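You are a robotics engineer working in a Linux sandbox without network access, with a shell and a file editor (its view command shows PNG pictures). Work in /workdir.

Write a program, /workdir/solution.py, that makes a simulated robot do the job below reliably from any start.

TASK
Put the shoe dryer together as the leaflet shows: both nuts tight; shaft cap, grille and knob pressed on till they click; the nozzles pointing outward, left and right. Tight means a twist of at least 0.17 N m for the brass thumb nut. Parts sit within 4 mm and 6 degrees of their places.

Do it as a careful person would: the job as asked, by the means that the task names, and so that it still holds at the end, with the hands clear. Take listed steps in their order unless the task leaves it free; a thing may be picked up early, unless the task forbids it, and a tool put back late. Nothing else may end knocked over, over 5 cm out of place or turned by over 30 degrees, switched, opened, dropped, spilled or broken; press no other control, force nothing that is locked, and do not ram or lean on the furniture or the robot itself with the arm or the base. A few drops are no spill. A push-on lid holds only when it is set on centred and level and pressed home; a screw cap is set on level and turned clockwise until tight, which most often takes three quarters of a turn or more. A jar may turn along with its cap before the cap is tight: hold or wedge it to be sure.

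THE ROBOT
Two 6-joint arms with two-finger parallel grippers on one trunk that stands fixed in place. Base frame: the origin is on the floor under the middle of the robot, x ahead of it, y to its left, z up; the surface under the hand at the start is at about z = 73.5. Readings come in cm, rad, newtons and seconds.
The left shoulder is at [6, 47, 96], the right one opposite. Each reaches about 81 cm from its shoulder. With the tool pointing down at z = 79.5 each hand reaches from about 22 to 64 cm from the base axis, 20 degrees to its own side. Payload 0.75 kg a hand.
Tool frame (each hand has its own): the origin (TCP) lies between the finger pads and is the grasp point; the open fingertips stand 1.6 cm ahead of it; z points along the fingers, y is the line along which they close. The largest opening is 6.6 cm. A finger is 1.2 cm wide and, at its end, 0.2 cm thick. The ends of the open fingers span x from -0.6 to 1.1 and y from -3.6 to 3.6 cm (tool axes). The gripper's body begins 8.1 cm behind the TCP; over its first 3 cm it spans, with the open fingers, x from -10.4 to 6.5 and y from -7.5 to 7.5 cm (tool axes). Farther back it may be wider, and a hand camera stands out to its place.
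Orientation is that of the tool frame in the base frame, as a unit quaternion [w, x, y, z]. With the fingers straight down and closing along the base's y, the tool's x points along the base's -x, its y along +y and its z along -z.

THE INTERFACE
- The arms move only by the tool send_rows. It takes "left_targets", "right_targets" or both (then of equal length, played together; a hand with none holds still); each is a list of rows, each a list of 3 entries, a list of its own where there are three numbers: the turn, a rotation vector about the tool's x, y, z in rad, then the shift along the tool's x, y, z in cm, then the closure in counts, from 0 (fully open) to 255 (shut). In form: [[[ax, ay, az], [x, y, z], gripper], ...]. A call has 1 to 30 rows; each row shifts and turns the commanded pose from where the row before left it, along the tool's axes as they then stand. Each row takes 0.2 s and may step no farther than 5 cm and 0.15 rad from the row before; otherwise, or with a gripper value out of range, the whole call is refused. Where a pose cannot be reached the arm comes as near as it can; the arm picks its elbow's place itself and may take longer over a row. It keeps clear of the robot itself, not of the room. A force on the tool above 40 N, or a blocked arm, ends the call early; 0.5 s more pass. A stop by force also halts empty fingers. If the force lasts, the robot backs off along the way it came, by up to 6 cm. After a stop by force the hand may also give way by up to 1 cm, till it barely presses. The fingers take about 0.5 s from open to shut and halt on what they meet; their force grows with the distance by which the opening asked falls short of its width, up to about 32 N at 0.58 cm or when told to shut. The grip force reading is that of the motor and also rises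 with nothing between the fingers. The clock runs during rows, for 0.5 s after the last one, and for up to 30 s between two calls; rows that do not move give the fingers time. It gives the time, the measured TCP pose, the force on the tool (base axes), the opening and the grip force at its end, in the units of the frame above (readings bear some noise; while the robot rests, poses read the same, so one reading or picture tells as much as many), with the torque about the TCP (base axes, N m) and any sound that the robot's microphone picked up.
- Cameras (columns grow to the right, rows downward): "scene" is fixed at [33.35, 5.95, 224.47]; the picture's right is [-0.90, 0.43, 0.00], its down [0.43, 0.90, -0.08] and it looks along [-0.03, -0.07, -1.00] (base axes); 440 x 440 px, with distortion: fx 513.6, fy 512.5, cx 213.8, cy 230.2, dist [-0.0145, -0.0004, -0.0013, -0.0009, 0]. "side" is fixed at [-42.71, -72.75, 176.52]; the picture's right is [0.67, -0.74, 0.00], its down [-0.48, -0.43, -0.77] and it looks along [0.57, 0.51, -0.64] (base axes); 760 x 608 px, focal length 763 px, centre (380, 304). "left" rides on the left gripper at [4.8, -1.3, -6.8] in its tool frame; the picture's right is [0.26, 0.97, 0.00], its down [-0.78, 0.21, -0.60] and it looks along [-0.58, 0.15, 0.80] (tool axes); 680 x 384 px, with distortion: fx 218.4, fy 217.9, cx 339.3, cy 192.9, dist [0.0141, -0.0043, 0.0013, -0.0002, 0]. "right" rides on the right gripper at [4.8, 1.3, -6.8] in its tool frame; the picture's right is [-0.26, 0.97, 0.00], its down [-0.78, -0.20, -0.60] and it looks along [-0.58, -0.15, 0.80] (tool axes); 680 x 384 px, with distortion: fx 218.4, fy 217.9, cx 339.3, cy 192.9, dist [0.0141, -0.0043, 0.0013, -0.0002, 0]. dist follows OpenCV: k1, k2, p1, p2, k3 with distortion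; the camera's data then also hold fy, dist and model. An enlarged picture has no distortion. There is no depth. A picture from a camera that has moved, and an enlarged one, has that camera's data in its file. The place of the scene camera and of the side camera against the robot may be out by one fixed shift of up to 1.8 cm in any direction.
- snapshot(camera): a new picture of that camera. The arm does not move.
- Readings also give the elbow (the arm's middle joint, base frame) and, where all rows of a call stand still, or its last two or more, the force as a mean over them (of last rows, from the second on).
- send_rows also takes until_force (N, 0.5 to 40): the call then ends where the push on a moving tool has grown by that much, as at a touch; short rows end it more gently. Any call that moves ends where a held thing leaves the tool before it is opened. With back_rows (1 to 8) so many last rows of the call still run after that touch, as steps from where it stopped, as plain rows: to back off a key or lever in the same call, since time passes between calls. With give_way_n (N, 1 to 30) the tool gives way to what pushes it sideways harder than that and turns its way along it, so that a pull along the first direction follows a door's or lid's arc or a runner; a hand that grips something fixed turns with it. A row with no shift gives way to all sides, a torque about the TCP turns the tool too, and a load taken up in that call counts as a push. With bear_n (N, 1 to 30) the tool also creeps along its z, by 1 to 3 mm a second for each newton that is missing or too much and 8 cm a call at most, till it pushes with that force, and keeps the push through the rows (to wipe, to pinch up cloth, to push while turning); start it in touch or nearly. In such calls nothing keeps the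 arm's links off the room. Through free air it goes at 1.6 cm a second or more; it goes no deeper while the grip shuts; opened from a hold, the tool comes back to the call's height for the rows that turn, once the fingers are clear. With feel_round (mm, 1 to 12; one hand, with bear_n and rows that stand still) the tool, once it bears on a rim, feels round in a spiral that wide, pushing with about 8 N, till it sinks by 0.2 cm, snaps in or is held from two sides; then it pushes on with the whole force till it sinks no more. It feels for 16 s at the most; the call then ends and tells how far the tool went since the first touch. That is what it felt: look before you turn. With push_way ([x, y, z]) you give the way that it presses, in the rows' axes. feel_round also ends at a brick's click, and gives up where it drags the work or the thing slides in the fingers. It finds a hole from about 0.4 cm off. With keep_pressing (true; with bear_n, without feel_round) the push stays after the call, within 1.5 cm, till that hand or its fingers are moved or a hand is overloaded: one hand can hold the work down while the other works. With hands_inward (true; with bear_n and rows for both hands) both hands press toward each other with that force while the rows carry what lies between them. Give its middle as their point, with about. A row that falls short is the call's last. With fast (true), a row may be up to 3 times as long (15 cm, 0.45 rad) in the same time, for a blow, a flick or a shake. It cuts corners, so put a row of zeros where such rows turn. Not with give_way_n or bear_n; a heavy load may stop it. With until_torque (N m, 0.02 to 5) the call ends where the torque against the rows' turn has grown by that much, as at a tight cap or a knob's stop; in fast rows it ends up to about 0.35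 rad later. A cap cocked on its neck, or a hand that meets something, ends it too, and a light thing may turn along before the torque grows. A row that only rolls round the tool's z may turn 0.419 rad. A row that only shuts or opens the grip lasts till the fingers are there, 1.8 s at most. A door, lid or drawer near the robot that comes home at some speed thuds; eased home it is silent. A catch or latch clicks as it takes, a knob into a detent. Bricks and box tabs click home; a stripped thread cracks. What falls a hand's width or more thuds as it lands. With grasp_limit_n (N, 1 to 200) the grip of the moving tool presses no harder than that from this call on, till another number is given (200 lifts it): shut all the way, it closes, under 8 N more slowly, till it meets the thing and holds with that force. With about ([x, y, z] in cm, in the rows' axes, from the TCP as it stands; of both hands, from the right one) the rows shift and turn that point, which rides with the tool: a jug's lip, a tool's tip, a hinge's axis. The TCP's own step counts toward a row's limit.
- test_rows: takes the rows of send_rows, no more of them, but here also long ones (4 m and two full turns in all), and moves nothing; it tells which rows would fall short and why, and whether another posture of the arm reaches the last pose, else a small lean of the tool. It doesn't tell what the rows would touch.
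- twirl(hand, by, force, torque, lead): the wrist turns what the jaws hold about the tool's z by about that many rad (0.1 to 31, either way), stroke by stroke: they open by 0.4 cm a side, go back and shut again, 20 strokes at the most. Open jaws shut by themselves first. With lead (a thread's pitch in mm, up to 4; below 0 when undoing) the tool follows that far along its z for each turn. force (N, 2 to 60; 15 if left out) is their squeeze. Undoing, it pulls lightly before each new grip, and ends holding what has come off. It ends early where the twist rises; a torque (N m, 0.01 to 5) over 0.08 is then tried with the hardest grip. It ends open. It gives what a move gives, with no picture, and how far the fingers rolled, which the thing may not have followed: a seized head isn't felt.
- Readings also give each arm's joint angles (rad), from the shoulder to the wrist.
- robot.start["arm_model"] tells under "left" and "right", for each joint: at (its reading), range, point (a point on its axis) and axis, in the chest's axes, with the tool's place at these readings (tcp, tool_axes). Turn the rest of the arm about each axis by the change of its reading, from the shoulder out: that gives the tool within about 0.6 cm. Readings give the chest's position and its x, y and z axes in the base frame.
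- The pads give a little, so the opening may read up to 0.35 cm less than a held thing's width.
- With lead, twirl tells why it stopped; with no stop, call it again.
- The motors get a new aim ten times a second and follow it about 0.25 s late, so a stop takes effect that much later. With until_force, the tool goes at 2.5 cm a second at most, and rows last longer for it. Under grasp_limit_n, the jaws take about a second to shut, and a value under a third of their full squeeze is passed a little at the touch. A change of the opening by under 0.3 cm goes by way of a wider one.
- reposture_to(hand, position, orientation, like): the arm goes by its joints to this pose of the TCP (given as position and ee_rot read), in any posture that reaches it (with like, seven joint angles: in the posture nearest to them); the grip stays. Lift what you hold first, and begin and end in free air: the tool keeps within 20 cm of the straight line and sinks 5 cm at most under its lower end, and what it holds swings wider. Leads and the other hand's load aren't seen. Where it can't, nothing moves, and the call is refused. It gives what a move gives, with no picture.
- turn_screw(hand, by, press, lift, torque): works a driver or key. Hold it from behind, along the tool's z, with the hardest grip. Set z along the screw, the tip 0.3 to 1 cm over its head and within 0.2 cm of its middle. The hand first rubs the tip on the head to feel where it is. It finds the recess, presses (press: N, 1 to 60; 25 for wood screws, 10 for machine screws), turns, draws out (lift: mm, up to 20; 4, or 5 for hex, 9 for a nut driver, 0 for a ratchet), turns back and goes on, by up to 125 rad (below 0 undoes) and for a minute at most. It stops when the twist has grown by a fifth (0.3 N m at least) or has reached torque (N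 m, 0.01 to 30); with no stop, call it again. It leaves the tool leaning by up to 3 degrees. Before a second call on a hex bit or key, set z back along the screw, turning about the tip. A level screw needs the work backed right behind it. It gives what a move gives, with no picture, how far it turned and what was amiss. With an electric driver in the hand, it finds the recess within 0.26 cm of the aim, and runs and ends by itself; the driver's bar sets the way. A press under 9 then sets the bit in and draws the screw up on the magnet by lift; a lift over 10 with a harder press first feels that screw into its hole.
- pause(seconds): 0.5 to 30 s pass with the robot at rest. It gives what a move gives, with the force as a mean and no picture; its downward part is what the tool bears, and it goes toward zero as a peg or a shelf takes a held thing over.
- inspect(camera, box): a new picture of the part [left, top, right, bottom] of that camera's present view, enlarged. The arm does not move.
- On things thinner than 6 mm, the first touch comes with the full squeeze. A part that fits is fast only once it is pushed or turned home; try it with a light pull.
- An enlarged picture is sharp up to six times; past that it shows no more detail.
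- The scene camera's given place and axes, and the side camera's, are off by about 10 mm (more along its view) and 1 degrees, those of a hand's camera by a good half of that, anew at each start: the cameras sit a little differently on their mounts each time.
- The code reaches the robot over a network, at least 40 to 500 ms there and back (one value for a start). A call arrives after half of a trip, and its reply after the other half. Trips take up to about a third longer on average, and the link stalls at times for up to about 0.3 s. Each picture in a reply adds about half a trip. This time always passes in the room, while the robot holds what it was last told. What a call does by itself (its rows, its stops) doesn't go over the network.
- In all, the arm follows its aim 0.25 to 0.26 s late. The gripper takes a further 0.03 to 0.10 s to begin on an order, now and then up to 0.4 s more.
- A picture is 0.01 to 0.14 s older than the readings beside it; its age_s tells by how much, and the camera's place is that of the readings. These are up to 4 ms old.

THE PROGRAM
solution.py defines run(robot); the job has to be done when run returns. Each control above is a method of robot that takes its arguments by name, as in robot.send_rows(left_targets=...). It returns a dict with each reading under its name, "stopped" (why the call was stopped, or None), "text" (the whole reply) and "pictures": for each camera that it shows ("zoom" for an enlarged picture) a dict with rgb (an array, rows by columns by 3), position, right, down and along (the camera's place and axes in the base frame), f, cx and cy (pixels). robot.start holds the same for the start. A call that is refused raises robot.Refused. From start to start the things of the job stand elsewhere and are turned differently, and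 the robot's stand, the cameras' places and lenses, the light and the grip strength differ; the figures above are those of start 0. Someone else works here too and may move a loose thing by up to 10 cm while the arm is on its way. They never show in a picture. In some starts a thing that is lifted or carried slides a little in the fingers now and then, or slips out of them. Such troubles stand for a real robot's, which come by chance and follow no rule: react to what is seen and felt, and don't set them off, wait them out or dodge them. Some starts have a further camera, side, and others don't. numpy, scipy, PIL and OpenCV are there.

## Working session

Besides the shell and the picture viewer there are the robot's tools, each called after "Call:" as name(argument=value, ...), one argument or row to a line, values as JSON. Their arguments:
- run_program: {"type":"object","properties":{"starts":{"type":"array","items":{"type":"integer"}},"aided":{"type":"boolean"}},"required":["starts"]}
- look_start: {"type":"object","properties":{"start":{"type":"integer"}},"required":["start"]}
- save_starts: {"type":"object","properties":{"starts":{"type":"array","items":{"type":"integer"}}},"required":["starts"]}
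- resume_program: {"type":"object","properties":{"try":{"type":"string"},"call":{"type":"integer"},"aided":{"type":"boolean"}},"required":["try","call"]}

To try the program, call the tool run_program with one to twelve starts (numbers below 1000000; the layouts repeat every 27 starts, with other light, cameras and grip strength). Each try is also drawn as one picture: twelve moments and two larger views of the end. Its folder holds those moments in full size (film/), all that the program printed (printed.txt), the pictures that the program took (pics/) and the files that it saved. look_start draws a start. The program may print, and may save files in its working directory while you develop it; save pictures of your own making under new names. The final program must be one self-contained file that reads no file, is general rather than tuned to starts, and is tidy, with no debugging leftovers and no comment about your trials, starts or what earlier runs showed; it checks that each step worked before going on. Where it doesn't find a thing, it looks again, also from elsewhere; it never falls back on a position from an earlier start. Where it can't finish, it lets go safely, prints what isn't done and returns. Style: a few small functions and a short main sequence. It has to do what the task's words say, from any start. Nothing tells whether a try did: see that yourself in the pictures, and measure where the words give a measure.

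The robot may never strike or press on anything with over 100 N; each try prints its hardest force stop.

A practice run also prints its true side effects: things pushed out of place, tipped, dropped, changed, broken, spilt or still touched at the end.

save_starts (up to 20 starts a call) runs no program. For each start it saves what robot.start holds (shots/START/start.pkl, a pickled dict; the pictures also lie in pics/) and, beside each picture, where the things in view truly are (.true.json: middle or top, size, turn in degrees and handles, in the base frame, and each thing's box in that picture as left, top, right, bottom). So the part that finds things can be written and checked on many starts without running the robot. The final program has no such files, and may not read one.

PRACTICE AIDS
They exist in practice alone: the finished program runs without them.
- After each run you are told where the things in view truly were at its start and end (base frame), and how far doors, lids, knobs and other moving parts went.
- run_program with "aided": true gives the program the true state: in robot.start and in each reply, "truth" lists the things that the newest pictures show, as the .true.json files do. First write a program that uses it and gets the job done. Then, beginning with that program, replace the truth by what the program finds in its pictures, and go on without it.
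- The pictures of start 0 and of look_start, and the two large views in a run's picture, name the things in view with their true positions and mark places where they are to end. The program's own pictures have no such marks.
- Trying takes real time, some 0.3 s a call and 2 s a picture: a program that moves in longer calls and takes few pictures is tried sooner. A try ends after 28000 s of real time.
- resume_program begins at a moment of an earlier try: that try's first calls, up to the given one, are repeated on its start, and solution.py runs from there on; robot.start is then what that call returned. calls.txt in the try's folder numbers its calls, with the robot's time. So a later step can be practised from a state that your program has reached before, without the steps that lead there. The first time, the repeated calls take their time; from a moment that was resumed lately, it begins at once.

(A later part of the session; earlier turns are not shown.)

```bash
cd /workdir; cat src/k_job.py; cat exp/common.py exp/full.py; cat build.py; cat lg
```

```text
# ---------------------------------------------------------------- the job

def carry_out(cell, move):
    if move.cost == np.inf:
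        raise Trouble("there is no way to get at the part")
    print("MOVE", move.thing.kind, move.side, bool(move.slot), round(move.cost, 1), move.pick[:3, 3], move.pick[:3, 2], move.goal[:3, 3])  #dbg
    if move.slot and move.slot.kind == "lid":
        arm = cell.use(move.side)
        cell.travel(arm, shifted(move.goal @ inv(move.thing.T) @ move.pick, 5 * UP))
        cell.sight_housing(arm)
    arm = pick(cell, move)
    if move.slot:
        mount(cell, arm, move.slot)
    else:
        put_down(cell, arm, move.goal)


def free_hands(cell):
    """Set down whatever is held."""
    for arm in cell.arms.values():
        if arm.load:
            put_down(cell, arm, cell.bench.parking(arm.load, arm.chain, arm.held))
        elif arm.width < 1.5:
            arm.grip(1.8)


def look_for_lost(cell, thing, slot):
    """Look from close by for a thing that was lost over the housing: in its slot, then beside it."""
    bench, place = cell.bench, thing.middle()
    level = FEET + (DECK if bench.fitted(SLOTS["lid"][0]) else RIM if thing.kind == "lid" else 0.55)
    thing.slot = None
    if slot and slot.kind == thing.kind:
        thing.T = goal_for(cell, slot, thing.T)
        arm = cell.peer(thing.middle(), np.array([6, 9, 13]) + thing.shape.radius)
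        if confirm(cell, arm, thing, slot):
            return bench.things.append(thing)
    place[2] = TABLE + level
    cell.scan(cell.peer(place, (14, 18, 24)), thing.kind, (bench.housing.middle(), 15), level)


def recover(cell, lost, slot):
    """After trouble: empty the hands, and find out where everything is."""
    free_hands(cell)
    while lost:
        thing = lost.pop()
        if thing in cell.bench.things:
            cell.bench.things.remove(thing)
        if box_gaps(cell.bench.housing.T, thing.middle()[None, :2])[0] < 2 and thing.T[2, 3] > TABLE + 0.3:
            look_for_lost(cell, thing, slot)
    cell.take_stock()


def persist(cell, step, done, slot=None):
    """Repeat a step till it is done."""
    troubles, lost, shaken = 0, [], False
    for _ in range(20):
        try:
            if shaken:
                recover(cell, lost, slot)
            if done():
                return
            shaken = False
            step()
        except Trouble as trouble:
            print("Trouble:", trouble)
            troubles, shaken = troubles + 1, True
            lost += [trouble.lost] if trouble.lost else []
            cell.bench.failed += [cell.arms[cell.busy].tool()] if cell.busy else []
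            if troubles > 6:
                raise
    raise Trouble("the parts keep being in each other's way")


def bring_in_reach(cell):
    """Clear a way and slide the housing to where the arms can do every step."""
    bench = cell.bench
    for kind in GRIPS:
        for _ in range(bench.missing(kind)):
            cell.search(kind)
    site = bench.best_site()
    bench.reserved = bench.swept(site)
    print("SITE", bench.housing.T[:3, 3], site[:3, 3])  #dbg

    def step():
        way = [thing for thing in bench.loose() if bench.in_path(site, carry(thing.T, thing.shape.corners))]
        carry_out(cell, cheapest(bench.aside(thing, []) for thing in way)) if way else tug(cell, site)

    persist(cell, step, lambda: norm((bench.housing.T - site)[:2, 3]) < 1.5)
    bench.reserved = []


def is_done(bench, slot):
    thing = bench.fitted(slot)
    return thing is not None and (thing.fast or slot.kind != "nut")


def fill(cell, slot):
    def step():
        if cell.bench.fitted(slot):
            return tighten(cell, cell.bench.fitted(slot))
        if not cell.bench.loose(slot.kind):
            cell.search(slot.kind)
        move = cell.bench.next_move(slot)
        carry_out(cell, move)
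        if move.slot is not slot:
            move.thing.slot = None

    persist(cell, step, lambda: is_done(cell.bench, slot), slot)
    print("== done", slot.kind, "call", cell.robot.n, "cpu", round(time.process_time()), "wall", round(time.time() - T0))  #dbg


def review(cell):
    """See from above that no nozzle has been brushed since it was put on; look closer at any that seems so."""
    bench, view = cell.bench, cell.overview()
    housing = cell.fit_housing(view, (2,)).T
    for slot in SLOTS["nozzle"]:
        nozzle, T = bench.fitted(slot), housing @ slot.place
        view.blockers = [hull for thing in bench.things if thing is not nozzle for hull in thing.hulls()]
        fit = locate(nozzle.shape, [view], T, doubt((1, 1, 0.1), (1, 1, 15)), 1.0)
        print("  REVIEW", round(fit.score, 2), offset(fit.T, T) * np.r_[1, 1, 1, [1 / DEG] * 3])  #dbg
        if fit.score < 0.25 or abs(offset(fit.T, T)[5]) > 4 * DEG:
            bench.things.remove(nozzle)
            look_for_lost(cell, nozzle, slot)
            fill(cell, slot)


def stand_down(cell):
    """Leave the hands empty and clear, as far as that can be done."""
    for step in (free_hands, free_hands, lambda cell: cell.use(None)):
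        try:
            step(cell)
        except (Trouble, cell.robot.Refused) as trouble:
            print("Trouble:", trouble)


def run(robot):
    cell = Cell(robot)
    try:
        cell.calibrate()
        cell.take_stock()
        save(cell, "survey")  #dbg
        bring_in_reach(cell)
        for slots in SLOTS.values():
            for slot in cell.bench.in_order(slots):
                fill(cell, slot)
        review(cell)
    except (Trouble, robot.Refused) as trouble:
        print("Stopped:", trouble)
    stand_down(cell)
    undone = [slot.kind for slot in ALL_SLOTS if not is_done(cell.bench, slot)]
    print("Not done: " + ", ".join(undone) if undone else "The shoe dryer is put together.")


import pickle,sys,os
np.set_printoptions(precision=2,suppress=True,linewidth=200)
SHOWN=[0]; TRUTH={}; AUDITS=[0]
NAMES={'dryer housing':'housing','dryer lid':'lid','yellow fan wheel':'fan','red shaft cap':'cap','blue filter':'filter','green charcoal pot':'pot','long air tube':'long tube','short air tube':'short tube','orange nozzle':'nozzle'}
def audit(cell,view):
    n=cell.robot.n; tr={(t['name'],)+tuple(np.round(t['centre'])):t for k in range(n-9,n+1) for t in TRUTH.get(k,[])}
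    for t in tr.values():
        k=NAMES.get(t['name']); c=np.array(t['centre'])
        if k:
            d=min([norm((x.middle()-c)[:2]) for x in cell.bench.all(k)],default=99)
            if d>(1.2 if k!='nozzle' else 1.8 if t.get('tilt',0)<5 else 3.5): print('  AUDIT',k,c,t.get('tilt',0),round(d,1))
    if AUDITS[0]<3: pickle.dump(dict(pic=view.dump,camera=view.camera,truth=list(tr.values()),start={k:v for k,v in cell.robot.start.items() if k!='pictures'}),open('over%d.pkl'%AUDITS[0],'wb'))
    AUDITS[0]+=1; show(view,*[(t.shape,t.T) for t in cell.bench.things])
def show(view,*fits):
    im=(255*(view.rgb[:,:,::-1]/255.)**0.7).astype('u1').copy()
    for shape,T in fits:
        rows=view.visible(shape,T,3000)
        if len(rows):
            _,at,n=view.project(rows,T); d,s=view.nearest_edges(at,n,rows[:,6],3)
            for a,dd,ss in zip(at,d,s): cv2.circle(im,tuple(np.round(a*4).astype(int)),3,(0,255,0) if abs(dd)<1.5 and ss>.25 else (0,0,255),-1,cv2.LINE_AA,2)
    os.makedirs('o',exist_ok=True); cv2.imwrite('o/%03d.jpg'%SHOWN[0],im); print('     [o%03d]'%SHOWN[0]); SHOWN[0]+=1
class Counted:
    def __init__(s,robot,n=0): s.r,s.n,s.start,s.Refused=robot,n,robot.start,robot.Refused
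    def __getattr__(s,k):
        f=getattr(s.r,k)
        def g(**kw):
            s.n+=1; r=f(**kw); s.last=r
            for t in r.get('truth',[]): TRUTH.setdefault(s.n,[]).append(t)
            for l in r['text'].splitlines():
                if any(w in l.lower() for w in('sound','click','heard','thud','short','crack')): print('    TEXT',s.n,l[:300])
            return r
        return g
def save(cell,tag):
    b=cell.bench; slots=[s for v in SLOTS.values() for s in v]
    st=dict(n=cell.robot.n,start=cell.robot.start,cal=(cell.calibration.state,cell.calibration.cover),busy=cell.busy,ground=b.ground,table=b.table,
      things=[(t.kind,t.T,[i for i,s in enumerate(slots) if s is t.slot]) for t in b.things],
      stiction={s:a.stiction for s,a in cell.arms.items()},arms={s:(a.lag,a.closure,b.things.index(a.load) if a.load else None,a.held,a.reply) for s,a in cell.arms.items()})
    import gzip; pickle.dump(st,gzip.open(f'st_{tag}.pkl','wb',1)); print('== saved',tag,'call',cell.robot.n,flush=True)
def restore(robot,f):
    import gzip; st=pickle.load(gzip.open(f)); robot=Counted(robot,st['n']); robot.start=st['start']; cell=Cell(robot); b=cell.bench; slots=[s for v in SLOTS.values() for s in v]
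    cell.calibration.state,cell.calibration.cover=st['cal']; cell.busy,b.ground,b.table=st['busy'],st['ground'],st['table']
    for k,T,i in st['things']: b.things.append(Thing(k,T)); b.things[-1].slot=slots[i[0]] if i else None
    for s,(lag,cl,ld,held,reply) in st['arms'].items():
        a=cell.arms[s]; a.lag,a.closure,a.load,a.held=lag,cl,None if ld is None else b.things[ld],held; a.note(reply)
        if 'stiction' in st: a.stiction=st['stiction'][s]
    return cell
def logged(f):
    def run(robot):
        sys.stdout=open('log.txt','w',buffering=1)
        try: f(robot)
        except Exception:
            import traceback; traceback.print_exc(file=sys.stdout)
        finally: sys.stdout.close(); sys.stdout=sys.__stdout__
    return run
def brief(r): return ' | '.join(l for l in r['text'].splitlines() if not any(l.startswith(w) for w in('left_pos','right_pos','left_ee','right_ee','chest','left_joint','right_joint','left_elbow','right_elbow','left_mean','right_mean','left_grasp','right_grasp')))
START=int(os.getcwd().split('start')[-1]) if 'start' in os.getcwd() else -1
import time
T0=time.time(); _run=run
@logged
def run(robot): _run(Counted(robot))
"""build.py [--final] [--upto LETTER] [extra files]: concatenate src/*.py (+extras) into solution.py"""
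import sys,glob,re
a=sys.argv[1:]; final='--final' in a; a=[x for x in a if x!='--final']; upto='z'
if '--upto' in a: i=a.index('--upto'); upto=a[i+1]; del a[i:i+2]
t=''.join(open(f).read() for f in [f for f in sorted(glob.glob('/workdir/src/*.py')) if f.split('/')[-1][0]<=upto]+a)
if final: t=''.join(l for l in t.splitlines(True) if not l.rstrip().endswith('#dbg')); t=re.sub(r'\n{4,}','\n\n\n',t).rstrip()+'\n'
compile(t,'solution.py','exec'); open('/workdir/solution.py','w').write(t); print(len(t.splitlines()),'lines')
#!/bin/bash
# lg [run-number] [extra exclude pattern]: short log
d=$(ls -d runs/${1:-}* | tail -1); echo $d
grep -v "\[o[0-9]\|hold\|travel\|found\|fingers 0\|^      [0-9] .*\] 0\.[2-9]${2:+\\|$2}" $d/log.txt | cut -c1-150
```

Call:
run_program(
  starts=[46,27,53,31,35,47],
  aided=true,
)

```text
start 46: the program ran to its end; ended at 1226 s after 720 calls; force stops 0; side effects: none; picture: runs/022_start46/film.png
truly, at the start (base frame, cm): dryer housing middle [39.0, 6.5, 77.5], turned -90.0 degrees; yellow fan wheel middle [22.0, 19.4, 74.6], turned 95.0 degrees; blue filter middle [23.8, 40.2, 76.5], turned 3.0 degrees; green charcoal pot middle [22.0, 50.1, 75.6], turned 126.0 degrees; blue filter middle [24.0, 35.8, 76.5], turned 3.0 degrees; green charcoal pot middle [54.5, 6.5, 75.6], turned -73.0 degrees; dryer lid middle [42.3, 38.9, 74.8], turned -71.0 degrees; long air tube middle [50.2, -23.3, 80.6], turned 29.0 degrees; orange nozzle middle [53.0, -17.9, 75.0], turned -11.0 degrees; long air tube middle [21.3, -23.0, 80.6], turned 34.0 degrees; orange nozzle middle [37.3, -18.6, 77.9], turned 176.0 degrees; short air tube middle [28.6, -30.4, 77.6], turned -152.0 degrees; orange nozzle middle [36.8, -25.6,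 77.9], turned 176.0 degrees; short air tube middle [56.2, -10.5, 77.6], turned -103.0 degrees; orange nozzle middle [46.2, -39.9, 77.1], turned -20.0 degrees; brass thumb nut middle [51.1, 15.6, 74.2], turned -116.0 degrees
truly, at the end (base frame, cm): dryer housing middle [37.0, 5.7, 77.5], turned -93.0 degrees; yellow fan wheel middle [37.0, 5.7, 76.6], turned 87.0 degrees; blue filter middle [54.3, 50.4, 75.9], turned 89.0 degrees; green charcoal pot middle [22.0, 50.1, 75.6], turned 126.0 degrees; blue filter middle [36.6, 0.1, 75.4], turned -102.0 degrees; green charcoal pot middle [54.5, 6.5, 75.6], turned -73.0 degrees; dryer lid middle [42.3, 38.9, 74.8], turned -71.0 degrees; long air tube middle [50.2, -23.3, 80.6], turned 29.0 degrees; orange nozzle middle [53.0, -17.9, 75.0], turned -11.0 degrees; long air tube middle [21.3, -23.0, 80.6], turned 34.0 degrees; orange nozzle middle [37.3, -18.6, 77.9], turned 176.0 degrees; short air tube middle [28.6, -30.4, 77.6], turned -152.0 degrees; orange nozzle middle [36.8, -25.6, 77.9], turned 176.0 degrees; short air tube middle [56.2, -10.5, 77.6], turned -103.0 degrees; orange nozzle middle [46.2, -39.9, 77.1], turned -20.0 degrees; red shaft cap middle [37.0, 5.7, 78.6], turned 57.0 degrees

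start 27: the program ran to its end; ended at 2682 s after 1322 calls; force stops 0; side effects: none; picture: runs/022_start27/film.png
truly, at the start (base frame, cm): dryer housing middle [41.8, -4.6, 77.5], turned -83.0 degrees; yellow fan wheel middle [27.2, -5.1, 74.6], turned -95.0 degrees; blue filter middle [26.5, 39.0, 76.5], turned -4.0 degrees; green charcoal pot middle [34.5, 23.5, 75.6], turned -85.0 degrees; blue filter middle [26.1, 34.6, 76.5], turned -4.0 degrees; green charcoal pot middle [26.1, 21.5, 75.6], turned 157.0 degrees; dryer lid middle [48.9, 26.8, 74.8], turned -86.0 degrees; long air tube middle [60.8, -31.9, 80.6], turned 93.0 degrees; orange nozzle middle [42.1, -23.0, 77.9], turned -180.0 degrees; long air tube middle [54.6, -23.8, 80.6], turned -57.0 degrees; orange nozzle middle [34.3, -24.9, 77.1], turned -85.0 degrees; short air tube middle [26.4, -28.9, 77.6], turned -129.0 degrees; orange nozzle middle [32.4, -44.1, 77.1], turned 130.0 degrees; short air tube middle [61.6, -14.4, 77.6], turned 8.0 degrees; orange nozzle middle [59.3, -48.8, 77.1], turned 171.0 degrees; red shaft cap middle [31.1, 18.8, 74.2], turned 100.0 degrees
truly, at the end (base frame, cm): dryer housing middle [40.9, -4.8, 77.5], turned -83.0 degrees; yellow fan wheel middle [40.9, -4.8, 76.6], turned -93.0 degrees; blue filter middle [40.4, -0.7, 76.7], turned -173.0 degrees; green charcoal pot middle [39.7, 4.3, 76.4], turned -164.0 degrees; blue filter middle [41.4, -8.9, 76.7], turned 7.0 degrees; green charcoal pot middle [42.1, -13.9, 76.4], turned 73.0 degrees; dryer lid middle [41.0, -4.8, 81.0], turned -83.0 degrees; long air tube middle [43.8, 5.9, 87.2], turned 112.0 degrees; orange nozzle middle [35.6, 6.2, 89.7], turned 98.0 degrees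; long air tube middle [46.2, -14.4, 87.2], turned -142.0 degrees; orange nozzle middle [38.4, -16.7, 89.7], turned -84.0 degrees; short air tube middle [35.8, 4.8, 84.2], turned 95.0 degrees; orange nozzle middle [43.5, 7.3, 95.7], turned 97.0 degrees; short air tube middle [38.3, -15.3, 84.2], turned -75.0 degrees; orange nozzle middle [46.4, -15.8, 95.7], turned -82.0 degrees; red shaft cap middle [40.9, -4.8, 78.5], turned -29.0 degrees

start 53: the program ran to its end; ended at 2325 s after 1126 calls; force stops 0; side effects: none; picture: runs/022_start53/film.png
truly, at the start (base frame, cm): dryer housing middle [50.2, -4.3, 77.5], turned -174.0 degrees; yellow fan wheel middle [50.4, 10.8, 74.6], turned 176.0 degrees; blue filter middle [37.0, 30.7, 76.5], turned 26.0 degrees; green charcoal pot middle [58.3, 11.4, 75.6], turned 1.0 degrees; blue filter middle [38.9, 26.8, 76.5], turned 26.0 degrees; green charcoal pot middle [29.9, 27.3, 75.6], turned 74.0 degrees; dryer lid middle [57.7, 34.6, 74.8], turned -104.0 degrees; long air tube middle [46.1, -47.2, 80.6], turned -128.0 degrees; orange nozzle middle [35.5, -19.9, 77.1], turned 164.0 degrees; long air tube middle [59.8, -43.6, 80.6], turned -12.0 degrees; orange nozzle middle [55.4, -26.9, 77.1], turned 76.0 degrees; short air tube middle [30.9, -3.6, 77.6], turned -131.0 degrees; orange nozzle middle [47.1, -32.0, 77.9], turned 180.0 degrees; short air tube middle [66.6, -18.9, 77.6], turned -179.0 degrees; orange nozzle middle [37.7, -48.7, 75.0], turned -109.0 degrees; red shaft cap middle [38.6, 11.2, 74.2], turned -134.0 degrees
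truly, at the end (base frame, cm): dryer housing middle [42.8, -1.7, 77.5], turned -167.0 degrees; yellow fan wheel middle [42.8, -1.7, 76.6], turned 159.0 degrees; blue filter middle [38.7, -2.6, 76.7], turned -77.0 degrees; green charcoal pot middle [51.8, 0.3, 76.4], turned 25.0 degrees; blue filter middle [46.9, -0.8, 76.7], turned -77.0 degrees; green charcoal pot middle [33.8, -3.8, 76.4], turned -121.0 degrees; dryer lid middle [42.8, -1.8, 81.0], turned -167.0 degrees; long air tube middle [53.6, -3.4, 87.2], turned -175.0 degrees; orange nozzle middle [53.1, 4.7, 89.7], turned 14.0 degrees; long air tube middle [33.8, -8.1, 87.2], turned -178.0 degrees; orange nozzle middle [55.0, -3.0, 95.7], turned 15.0 degrees; short air tube middle [51.7, 4.4, 84.2], turned -69.0 degrees; orange nozzle middle [30.6, -0.8, 89.7], turned -166.0 degrees; short air tube middle [32.0, -0.4, 84.2], turned 134.0 degrees; orange nozzle middle [32.4, -8.5, 95.7], turned -168.0 degrees; red shaft cap middle [42.8, -1.7, 78.5], turned -48.0 degrees

start 31: the program ran to its end; ended at 1194 s after 496 calls; force stops 1, the hardest at 48 N; side effects: none; picture: runs/022_start31/film.png
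truly, at the start (base frame, cm): dryer housing middle [39.2, -9.2, 77.5], turned 177.0 degrees; yellow fan wheel middle [20.2, 11.9, 74.6], turned -35.0 degrees; blue filter middle [31.8, 35.6, 76.5], turned -11.0 degrees; green charcoal pot middle [29.5, 19.9, 75.6], turned 97.0 degrees; blue filter middle [31.0, 31.3, 76.5], turned -11.0 degrees; green charcoal pot middle [25.8, 3.9, 75.6], turned -8.0 degrees; dryer lid middle [48.0, 17.5, 74.8], turned 82.0 degrees; long air tube middle [52.6, -31.3, 80.6], turned 72.0 degrees; orange nozzle middle [36.6, -22.4, 77.1], turned -26.0 degrees; long air tube middle [58.7, -25.6, 80.6], turned 166.0 degrees; orange nozzle middle [36.4, -31.1, 77.1], turned 34.0 degrees; short air tube middle [68.0, -45.9, 77.6], turned 96.0 degrees; orange nozzle middle [55.3, -40.7, 77.1], turned 159.0 degrees; short air tube middle [27.8, -32.6, 77.6], turned -144.0 degrees; orange nozzle middle [37.4, -42.7, 77.1], turned 124.0 degrees; red shaft cap middle [34.8, 11.6, 74.2], turned -166.0 degrees
truly, at the end (base frame, cm): dryer housing middle [37.5, -5.8, 77.5], turned 177.0 degrees; yellow fan wheel middle [37.6, -5.8, 76.6], turned 68.0 degrees; blue filter middle [41.4, -5.8, 78.0], turned 95.0 degrees; green charcoal pot middle [29.5, 19.9, 75.6], turned 97.0 degrees; blue filter middle [33.4, -5.7, 76.7], turned 87.0 degrees; green charcoal pot middle [36.8, -48.8, 75.6], turned 86.0 degrees; dryer lid middle [48.0, 17.5, 74.8], turned 82.0 degrees; long air tube middle [52.6, -31.3, 80.6], turned 72.0 degrees; orange nozzle middle [36.6, -22.4, 77.1], turned -26.0 degrees; long air tube middle [58.7, -25.6, 80.6], turned 166.0 degrees; orange nozzle middle [36.4, -31.1, 77.1], turned 34.0 degrees; short air tube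 middle [68.0, -45.9, 77.6], turned 96.0 degrees; orange nozzle middle [55.3, -40.7, 77.1], turned 159.0 degrees; short air tube middle [27.8, -32.6, 77.6], turned -144.0 degrees; orange nozzle middle [37.4, -42.7, 77.1], turned 124.0 degrees; red shaft cap middle [37.5, -5.8, 78.5], turned 71.0 degrees

start 35: the program ran to its end; ended at 1971 s after 1237 calls; force stops 0; side effects: none; picture: runs/022_start35/film.png
truly, at the start (base frame, cm): dryer housing middle [44.5, -3.0, 77.5], turned -87.0 degrees; yellow fan wheel middle [29.4, -10.4, 74.6], turned 28.0 degrees; blue filter middle [33.3, 40.1, 76.5], turned 7.0 degrees; green charcoal pot middle [57.3, 6.8, 75.6], turned 60.0 degrees; blue filter middle [33.9, 35.7, 76.5], turned 7.0 degrees; green charcoal pot middle [34.1, 16.9, 75.6], turned 41.0 degrees; dryer lid middle [56.6, 28.1, 74.8], turned 91.0 degrees; long air tube middle [63.1, -54.7, 80.6], turned 79.0 degrees; orange nozzle middle [51.0, -20.9, 77.9], turned 169.0 degrees; long air tube middle [34.8, -21.8, 80.6], turned -52.0 degrees; orange nozzle middle [49.6, -27.8, 77.9], turned 169.0 degrees; short air tube middle [60.4, -6.6, 77.6], turned -172.0 degrees; orange nozzle middle [50.6, -37.7, 77.9], turned 4.0 degrees; short air tube middle [72.5, -23.1, 77.6], turned -174.0 degrees; orange nozzle middle [51.4, -49.0, 77.1], turned 38.0 degrees; red shaft cap middle [39.7, 13.8, 74.2], turned 87.0 degrees
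truly, at the end (base frame, cm): dryer housing middle [36.0, -3.1, 77.5], turned -87.0 degrees; yellow fan wheel middle [35.9, -3.0, 76.6], turned -23.0 degrees; blue filter middle [35.8, 1.1, 76.7], turned 3.0 degrees; green charcoal pot middle [35.5, 6.1, 76.4], turned 14.0 degrees; blue filter middle [36.2, -7.3, 76.7], turned -177.0 degrees; green charcoal pot middle [36.5, -12.3, 76.4], turned 97.0 degrees; dryer lid middle [35.9, -3.1, 81.0], turned -87.0 degrees; long air tube middle [40.4, -13.1, 87.2], turned -16.0 degrees; orange nozzle middle [32.6, -14.9, 89.7], turned -88.0 degrees; long air tube middle [39.4, 7.4, 87.2], turned -89.0 degrees; orange nozzle middle [39.4, 8.7, 95.7], turned 92.0 degrees; short air tube middle [31.4, 6.9, 84.2], turned 149.0 degrees; orange nozzle middle [40.5, -14.4, 95.7], turned -85.0 degrees; short air tube middle [32.5, -13.5, 84.2], turned 105.0 degrees; orange nozzle middle [31.3, 8.3, 89.7], turned 92.0 degrees; red shaft cap middle [36.0, -3.1, 78.5], turned 99.0 degrees

start 47: the program ran to its end; ended at 1028 s after 659 calls; force stops 0; side effects: none; picture: runs/022_start47/film.png
truly, at the start (base frame, cm): dryer housing middle [43.4, 2.9, 77.5], turned -94.0 degrees; yellow fan wheel middle [27.1, 9.1, 74.6], turned 108.0 degrees; blue filter middle [30.8, 41.9, 76.5], turned -21.0 degrees; green charcoal pot middle [29.6, 19.9, 75.6], turned -119.0 degrees; blue filter middle [29.2, 37.8, 76.5], turned -21.0 degrees; green charcoal pot middle [58.5, 8.2, 75.6], turned 9.0 degrees; dryer lid middle [46.1, 33.0, 74.8], turned -83.0 degrees; long air tube middle [72.6, -24.1, 80.6], turned 107.0 degrees; orange nozzle middle [42.1, -18.0, 77.9], turned 180.0 degrees; long air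 tube middle [64.2, -36.8, 80.6], turned -18.0 degrees; orange nozzle middle [62.0, -20.9, 77.1], turned 119.0 degrees; short air tube middle [26.1, -18.6, 77.6], turned 72.0 degrees; orange nozzle middle [52.0, -36.7, 77.1], turned -15.0 degrees; short air tube middle [56.6, -6.9, 77.6], turned -64.0 degrees; orange nozzle middle [41.4, -45.0, 77.1], turned 7.0 degrees; red shaft cap middle [29.6, -8.3, 74.2], turned 17.0 degrees
truly, at the end (base frame, cm): dryer housing middle [34.6, 1.3, 77.5], turned -93.0 degrees; yellow fan wheel middle [34.7, 1.3, 76.6], turned 96.0 degrees; blue filter middle [34.9, -3.1, 78.1], turned 165.0 degrees; green charcoal pot middle [29.6, 19.9, 75.6], turned -119.0 degrees; blue filter middle [62.5, 47.5, 75.9], turned 135.0 degrees; green charcoal pot middle [58.5, 8.2, 75.6], turned 9.0 degrees; dryer lid middle [46.1, 33.0, 74.8], turned -83.0 degrees; long air tube middle [72.6, -24.1, 80.6], turned 107.0 degrees; orange nozzle middle [42.1, -18.0, 77.9], turned 180.0 degrees; long air tube middle [64.2, -36.8, 80.6], turned -18.0 degrees; orange nozzle middle [62.0, -20.9, 77.1], turned 119.0 degrees; short air tube middle [26.1, -18.6, 77.6], turned 72.0 degrees; orange nozzle middle [52.0, -36.7, 77.1], turned -15.0 degrees; short air tube middle [56.6, -6.9, 77.6], turned -64.0 degrees; orange nozzle middle [41.4, -45.0, 77.1], turned 7.0 degrees; red shaft cap middle [34.6, 1.3, 78.5], turned -35.0 degrees
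```

```bash
cd /workdir; for s in 46 27 53 31 35 47; do echo "=== $s"; grep -E "Trouble|Stopped|== done|Not done|put together|AUDIT|TIGHT |REVIEW|SITE|Traceback|Error" runs/022_start$s/log.txt | cut -c1-130; done; cat runs/022_start27/printed.txt | tail -20; ls runs/022_start27
```

```text
=== 46
  AUDIT pot [22.  50.1 75.6] 0 1.3
  AUDIT lid [42.3 38.9 74.8] 0 1.2
SITE [38.36  6.82 73.7 ] [38.36  6.82 73.7 ]
== done fan call 76 cpu 56 wall 320
Trouble: the cap does not go in
== done cap call 257 cpu 93 wall 767
Trouble: the filter is not to be seen in its place
  AUDIT filter [37.9  0.3 75.5] 85 2.1
Trouble: the housing is not where it was
  AUDIT filter [54.2 50.2 75.9] 0 1.2
  AUDIT filter [37.9  0.2 75.4] 85 2.1
Trouble: the filter is not where it was
  AUDIT filter [37.9  0.2 75.4] 85 2.1
Trouble: the filter does not sit right
  AUDIT filter [38.5  2.2 77.9] 3 2.1
  AUDIT filter [37.9  0.3 75.5] 90 2.1
Trouble: the filter does not go in
  AUDIT housing [37.   5.7 77.5] 0 3.4
  AUDIT fan [37.   5.7 76.6] 0 3.4
  AUDIT filter [36.6  0.1 75.4] 90 53.0
  AUDIT cap [37.   5.7 78.6] 0 3.4
Trouble: the filter is not where it was
  AUDIT housing [37.   5.7 77.5] 0 3.4
  AUDIT fan [37.   5.7 76.6] 0 3.4
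  AUDIT filter [54.3 50.4 75.9] 0 99
  AUDIT filter [36.6  0.1 75.4] 90 99
  AUDIT cap [37.   5.7 78.6] 0 3.4
Trouble: no filter is to be seen
Stopped: no filter is to be seen
Not done: filter, filter, pot, pot, lid, nut, nut, grille, knob, long tube, long tube, short tube, short tube, nozzle, nozzle, noz
=== 27
  AUDIT fan [27.2 -5.1 74.6] 0 99
  AUDIT filter [26.5 39.  76.5] 0 99
  AUDIT pot [34.5 23.5 75.6] 0 17.5
  AUDIT filter [26.1 34.6 76.5] 0 99
  AUDIT pot [26.1 21.5 75.6] 0 24.1
  AUDIT lid [48.9 26.8 74.8] 0 99
  AUDIT cap [31.1 18.8 74.2] 0 99
SITE [41.72 -4.44 73.7 ] [37.72 -4.44 73.7 ]
== done fan call 132 cpu 98 wall 534
== done cap call 169 cpu 102 wall 622
== done filter call 239 cpu 113 wall 774
== done filter call 269 cpu 117 wall 850
Trouble: the pot is not where it was
  AUDIT pot [34.5 23.5 75.6] 0 8.8
  AUDIT lid [48.9 26.8 74.8] 0 99
  AUDIT short tube [ 26.4 -28.9  77.6] 0 5.1
Trouble: the pot is not where it was
  AUDIT pot [34.5 23.5 75.6] 0 8.9
  AUDIT lid [48.9 26.8 74.8] 0 99
== done pot call 357 cpu 187 wall 1130
Trouble: the pot is not where it was
  AUDIT pot [34.5 23.5 75.6] 0 23.1
  AUDIT lid [48.9 26.8 74.8] 0 99
  AUDIT nozzle [ 34.3 -24.9  77.1] 0 2.8
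Trouble: the pot is not where it was
  AUDIT pot [34.5 23.5 75.6] 0 16.8
  AUDIT lid [48.9 26.8 74.8] 0 99
  AUDIT nozzle [ 34.3 -24.9  77.1] 0 2.7
  AUDIT short tube [ 26.4 -28.9  77.6] 0 5.2
Trouble: the pot is not where it was
  AUDIT pot [34.5 23.5 75.6] 0 37.8
  AUDIT lid [48.9 26.8 74.8] 0 99
  AUDIT nozzle [ 34.3 -24.9  77.1] 0 2.8
  AUDIT short tube [ 26.4 -28.9  77.6] 0 5.2
Trouble: the pot is not in the fingers
  AUDIT lid [48.9 26.8 74.8] 0 99
== done pot call 433 cpu 311 wall 1448
Trouble: the housing is not where it was
== done lid call 514 cpu 353 wall 1651
  TIGHT False [0.1  0.06 0.1 ]
Trouble: the nut is not tight yet
  AUDIT nozzle [ 34.3 -24.9  77.1] 0 7.6
  TIGHT False [-0.23 -0.07  0.14]
Trouble: the nut is not tight yet
  TIGHT False [-0.19  0.    0.  ]
Trouble: the nut is not tight yet
  TIGHT False [-0.2  -0.06  0.12]
Trouble: the nut is not tight yet
  TIGHT True [-0.09  0.06  0.1 ]
== done nut call 753 cpu 448 wall 2445
  TIGHT True [-0.09 -0.05 -0.01]
== done nut call 857 cpu 461 wall 2760
== done grille call 885 cpu 466 wall 2826
Trouble: the knob is not where it was
Trouble: the knob is not where it was
== done knob call 956 cpu 516 wall 3079
== done long tube call 999 cpu 521 wall 3192
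== done short tube call 1043 cpu 527 wall 3306
== done long tube call 1071 cpu 532 wall 3379
== done short tube call 1102 cpu 537 wall 3483
== done nozzle call 1185 cpu 542 wall 3723
== done nozzle call 1233 cpu 546 wall 3909
== done nozzle call 1279 cpu 550 wall 4095
== done nozzle call 1311 cpu 554 wall 4145
  REVIEW 0.55 [-0.09  0.08 -0.01  0.15 -0.13  1.58]
  REVIEW 0.51 [-0.13  0.12  0.02 -1.43 -0.43  0.76]
  REVIEW 0.56 [-0.06  0.09 -0.01  0.15 -0.15  0.26]
  REVIEW 0.45 [-0.15  0.12  0.01 -0.51 -0.29 -0.75]
The shoe dryer is put together.
=== 53
SITE [50.46 -4.66 73.7 ] [40.46 -2.66 73.7 ]
== done fan call 102 cpu 71 wall 392
== done cap call 134 cpu 75 wall 455
== done filter call 169 cpu 79 wall 520
== done filter call 202 cpu 83 wall 598
== done pot call 228 cpu 88 wall 657
== done pot call 277 cpu 93 wall 752
== done lid call 309 cpu 99 wall 825
  TIGHT False [0.19 0.03 0.43]
Trouble: the nut is not tight yet
  TIGHT False [0.05 0.07 0.21]
Trouble: the nut is not tight yet
  TIGHT False [-0.08  0.33  0.05]
Trouble: the nut is not tight yet
Trouble: the nut is not on its stud
  TIGHT True [0.11 0.19 0.06]
== done nut call 532 cpu 169 wall 1938
  TIGHT False [-0.01 -0.01  0.08]
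Trouble: the nut is not tight yet
  TIGHT False [-0.13  0.13  0.05]
Trouble: the nut is not tight yet
  TIGHT True [-0.04  0.08 -0.14]
== done nut call 752 cpu 207 wall 2540
== done grille call 789 cpu 213 wall 2614
== done knob call 835 cpu 217 wall 2705
== done long tube call 864 cpu 222 wall 2774
== done short tube call 911 cpu 228 wall 2868
== done long tube call 943 cpu 235 wall 2955
== done short tube call 976 cpu 240 wall 3042
== done nozzle call 1022 cpu 245 wall 3195
== done nozzle call 1051 cpu 249 wall 3278
== done nozzle call 1080 cpu 254 wall 3362
== done nozzle call 1116 cpu 258 wall 3470
  REVIEW 0.67 [ 0.02 -0.03 -0.04 -0.39  0.95 -0.2 ]
  REVIEW 0.58 [ 0.08 -0.1  -0.    0.02  0.04  3.35]
  REVIEW 0.68 [ 0.04 -0.05 -0.02 -0.36  0.53  1.7 ]
  REVIEW 0.61 [-0.04 -0.11 -0.01  0.2  -0.07  0.66]
The shoe dryer is put together.
=== 31
  AUDIT filter [31.8 35.6 76.5] 0 99
  AUDIT pot [29.5 19.9 75.6] 0 15.9
  AUDIT filter [31.  31.3 76.5] 0 99
  AUDIT lid [48.  17.5 74.8] 0 99
  AUDIT long tube [ 52.6 -31.3  80.6] 0 20.8
  AUDIT long tube [ 58.7 -25.6  80.6] 0 22.0
  AUDIT nozzle [ 36.4 -31.1  77.1] 0 8.9
  AUDIT short tube [ 68.  -45.9  77.6] 0 42.8
  AUDIT nozzle [ 55.3 -40.7  77.1] 0 26.6
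  AUDIT nozzle [ 37.4 -42.7  77.1] 0 20.5
  AUDIT cap [34.8 11.6 74.2] 0 99
SITE [38.74 -8.83 73.7 ] [38.74 -4.83 73.7 ]
Trouble: the short tube is not where it was
  AUDIT filter [31.8 35.6 76.5] 0 99
  AUDIT pot [29.5 19.9 75.6] 0 15.9
  AUDIT filter [31.  31.3 76.5] 0 99
  AUDIT lid [48.  17.5 74.8] 0 99
  AUDIT long tube [ 52.6 -31.3  80.6] 0 20.8
  AUDIT long tube [ 58.7 -25.6  80.6] 0 22.0
  AUDIT nozzle [ 36.4 -31.1  77.1] 0 8.9
  AUDIT short tube [ 68.  -45.9  77.6] 0 42.8
  AUDIT nozzle [ 55.3 -40.7  77.1] 0 26.6
  AUDIT nozzle [ 37.4 -42.7  77.1] 0 20.5
  AUDIT cap [34.8 11.6 74.2] 0 99
Trouble: no hand gets at the housing's wall
  AUDIT filter [31.8 35.6 76.5] 0 99
  AUDIT pot [29.5 19.9 75.6] 0 99
  AUDIT filter [31.  31.3 76.5] 0 99
  AUDIT pot [ 36.8 -48.8  75.6] 0 99
  AUDIT lid [48.  17.5 74.8] 0 99
  AUDIT long tube [ 52.6 -31.3  80.6] 0 99
  AUDIT nozzle [ 36.6 -22.4  77.1] 0 99
  AUDIT long tube [ 58.7 -25.6  80.6] 0 99
  AUDIT nozzle [ 36.4 -31.1  77.1] 0 99
  AUDIT nozzle [ 55.3 -40.7  77.1] 0 99
  AUDIT nozzle [ 37.4 -42.7  77.1] 0 99
  AUDIT cap [34.8 11.6 74.2] 0 99
== done fan call 198 cpu 188 wall 768
== done cap call 235 cpu 192 wall 842
== done filter call 279 cpu 200 wall 924
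Trouble: the filter is not to be seen in its place
  AUDIT filter [41.4 -5.8 78. ] 35 8.4
  AUDIT pot [29.5 19.9 75.6] 0 99
  AUDIT pot [ 36.8 -48.8  75.6] 0 99
  AUDIT lid [48.  17.5 74.8] 0 99
  AUDIT long tube [ 52.6 -31.3  80.6] 0 99
  AUDIT nozzle [ 36.6 -22.4  77.1] 0 99
  AUDIT long tube [ 58.7 -25.6  80.6] 0 99
  AUDIT nozzle [ 36.4 -31.1  77.1] 0 99
  AUDIT nozzle [ 55.3 -40.7  77.1] 0 99
  AUDIT short tube [ 27.8 -32.6  77.6] 0 42.1
  AUDIT nozzle [ 37.4 -42.7  77.1] 0 99
Trouble: the filter is not where it was
  AUDIT filter [41.4 -5.8 78. ] 35 8.4
  AUDIT pot [29.5 19.9 75.6] 0 99
  AUDIT pot [ 36.8 -48.8  75.6] 0 99
  AUDIT lid [48.  17.5 74.8] 0 99
  AUDIT long tube [ 52.6 -31.3  80.6] 0 99
  AUDIT nozzle [ 36.6 -22.4  77.1] 0 99
  AUDIT long tube [ 58.7 -25.6  80.6] 0 99
  AUDIT nozzle [ 36.4 -31.1  77.1] 0 99
  AUDIT nozzle [ 55.3 -40.7  77.1] 0 99
  AUDIT short tube [ 27.8 -32.6  77.6] 0 42.1
  AUDIT nozzle [ 37.4 -42.7  77.1] 0 99
Trouble: no filter is to be seen
  AUDIT filter [41.4 -5.8 78. ] 35 8.4
  AUDIT pot [29.5 19.9 75.6] 0 99
  AUDIT pot [ 36.8 -48.8  75.6] 0 99
  AUDIT lid [48.  17.5 74.8] 0 99
  AUDIT long tube [ 52.6 -31.3  80.6] 0 21.1
  AUDIT long tube [ 58.7 -25.6  80.6] 0 22.3
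  AUDIT nozzle [ 36.4 -31.1  77.1] 0 8.5
  AUDIT short tube [ 68.  -45.9  77.6] 0 42.6
  AUDIT nozzle [ 55.3 -40.7  77.1] 0 26.3
  AUDIT nozzle [ 37.4 -42.7  77.1] 0 20.1
Trouble: no filter is to be seen
  AUDIT filter [41.4 -5.8 78. ] 35 8.4
  AUDIT pot [29.5 19.9 75.6] 0 99
  AUDIT pot [ 36.8 -48.8  75.6] 0 99
  AUDIT lid [48.  17.5 74.8] 0 99
  AUDIT long tube [ 52.6 -31.3  80.6] 0 21.1
  AUDIT long tube [ 58.7 -25.6  80.6] 0 22.3
  AUDIT nozzle [ 36.4 -31.1  77.1] 0 8.5
  AUDIT short tube [ 68.  -45.9  77.6] 0 42.6
  AUDIT nozzle [ 55.3 -40.7  77.1] 0 26.3
  AUDIT nozzle [ 37.4 -42.7  77.1] 0 20.1
Trouble: no filter is to be seen
  AUDIT filter [41.4 -5.8 78. ] 35 8.4
  AUDIT pot [29.5 19.9 75.6] 0 99
  AUDIT pot [ 36.8 -48.8  75.6] 0 99
  AUDIT lid [48.  17.5 74.8] 0 99
  AUDIT long tube [ 52.6 -31.3  80.6] 0 21.1
  AUDIT long tube [ 58.7 -25.6  80.6] 0 22.3
  AUDIT nozzle [ 36.4 -31.1  77.1] 0 8.4
  AUDIT short tube [ 68.  -45.9  77.6] 0 42.6
  AUDIT nozzle [ 55.3 -40.7  77.1] 0 26.2
  AUDIT nozzle [ 37.4 -42.7  77.1] 0 20.1
Trouble: no filter is to be seen
  AUDIT filter [41.4 -5.8 78. ] 35 8.4
  AUDIT pot [29.5 19.9 75.6] 0 99
  AUDIT pot [ 36.8 -48.8  75.6] 0 99
  AUDIT lid [48.  17.5 74.8] 0 99
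  AUDIT long tube [ 52.6 -31.3  80.6] 0 21.1
  AUDIT long tube [ 58.7 -25.6  80.6] 0 22.3
  AUDIT nozzle [ 36.4 -31.1  77.1] 0 8.5
  AUDIT short tube [ 68.  -45.9  77.6] 0 42.6
  AUDIT nozzle [ 55.3 -40.7  77.1] 0 26.3
  AUDIT nozzle [ 37.4 -42.7  77.1] 0 20.1
Trouble: no filter is to be seen
Stopped: no filter is to be seen
Not done: filter, pot, pot, lid, nut, nut, grille, knob, long tube, long tube, short tube, short tube, nozzle, nozzle, nozzle, noz
=== 35
SITE [44.41 -3.07 73.7 ] [34.41 -3.07 73.7 ]
== done fan call 110 cpu 69 wall 349
== done cap call 147 cpu 73 wall 414
== done filter call 204 cpu 76 wall 505
== done filter call 238 cpu 81 wall 573
== done pot call 267 cpu 86 wall 640
== done pot call 295 cpu 91 wall 695
== done lid call 327 cpu 97 wall 771
  TIGHT True [-0.04 -0.07  0.18]
== done nut call 446 cpu 107 wall 1083
  TIGHT False [0.23 0.1  0.11]
Trouble: the nut is not tight yet
  AUDIT long tube [ 63.1 -54.7  80.6] 0 1.3
  TIGHT True [ 0.02 -0.05  0.17]
== done nut call 591 cpu 133 wall 1454
== done grille call 617 cpu 137 wall 1494
== done knob call 657 cpu 142 wall 1574
Trouble: the fingers do not get round the long tube
  AUDIT long tube [ 63.1 -54.7  80.6] 0 1.3
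Trouble: the fingers do not get round the long tube
  AUDIT long tube [ 63.1 -54.7  80.6] 0 1.3
Trouble: the fingers do not get round the long tube
  AUDIT long tube [ 63.1 -54.7  80.6] 0 1.2
Trouble: the fingers do not get round the long tube
  AUDIT long tube [ 63.1 -54.7  80.6] 0 1.3
== done long tube call 781 cpu 201 wall 1838
== done short tube call 812 cpu 206 wall 1899
== done long tube call 845 cpu 212 wall 1962
== done short tube call 880 cpu 216 wall 2054
== done nozzle call 931 cpu 221 wall 2150
Trouble: the nozzle does not go in
Trouble: the nozzle did not stay where it was put
== done nozzle call 1126 cpu 243 wall 2589
== done nozzle call 1160 cpu 249 wall 2666
== done nozzle call 1227 cpu 259 wall 2844
  REVIEW 0.45 [ 0.04  0.11 -0.02 -0.43  0.27 -0.42]
  REVIEW 0.65 [ 0.15  0.04 -0.02  0.62 -0.67 -0.97]
  REVIEW 0.55 [ 0.09 -0.06 -0.03 -1.   -0.18 -1.36]
  REVIEW 0.66 [ 0.1  -0.03 -0.03  0.69 -0.7  -1.34]
The shoe dryer is put together.
=== 47
SITE [43.91  2.88 73.7 ] [33.91  0.88 73.7 ]
== done fan call 124 cpu 67 wall 398
== done cap call 157 cpu 71 wall 465
Trouble: the filter does not sit right
Trouble: the filter does not sit right
Trouble: the filter is not to be seen in its place
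Trouble: the filter is not where it was
  AUDIT filter [34.9 -3.1 78.1] 38 3.5
Stopped: the parts keep being in each other's way
Not done: filter, filter, pot, pot, lid, nut, nut, grille, knob, long tube, long tube, short tube, short tube, nozzle, nozzle, noz
calls.txt
film
film.png
log.txt
o
over0.pkl
over1.pkl
over2.pkl
pics
printed.txt
solution.py
st_survey.pkl
```

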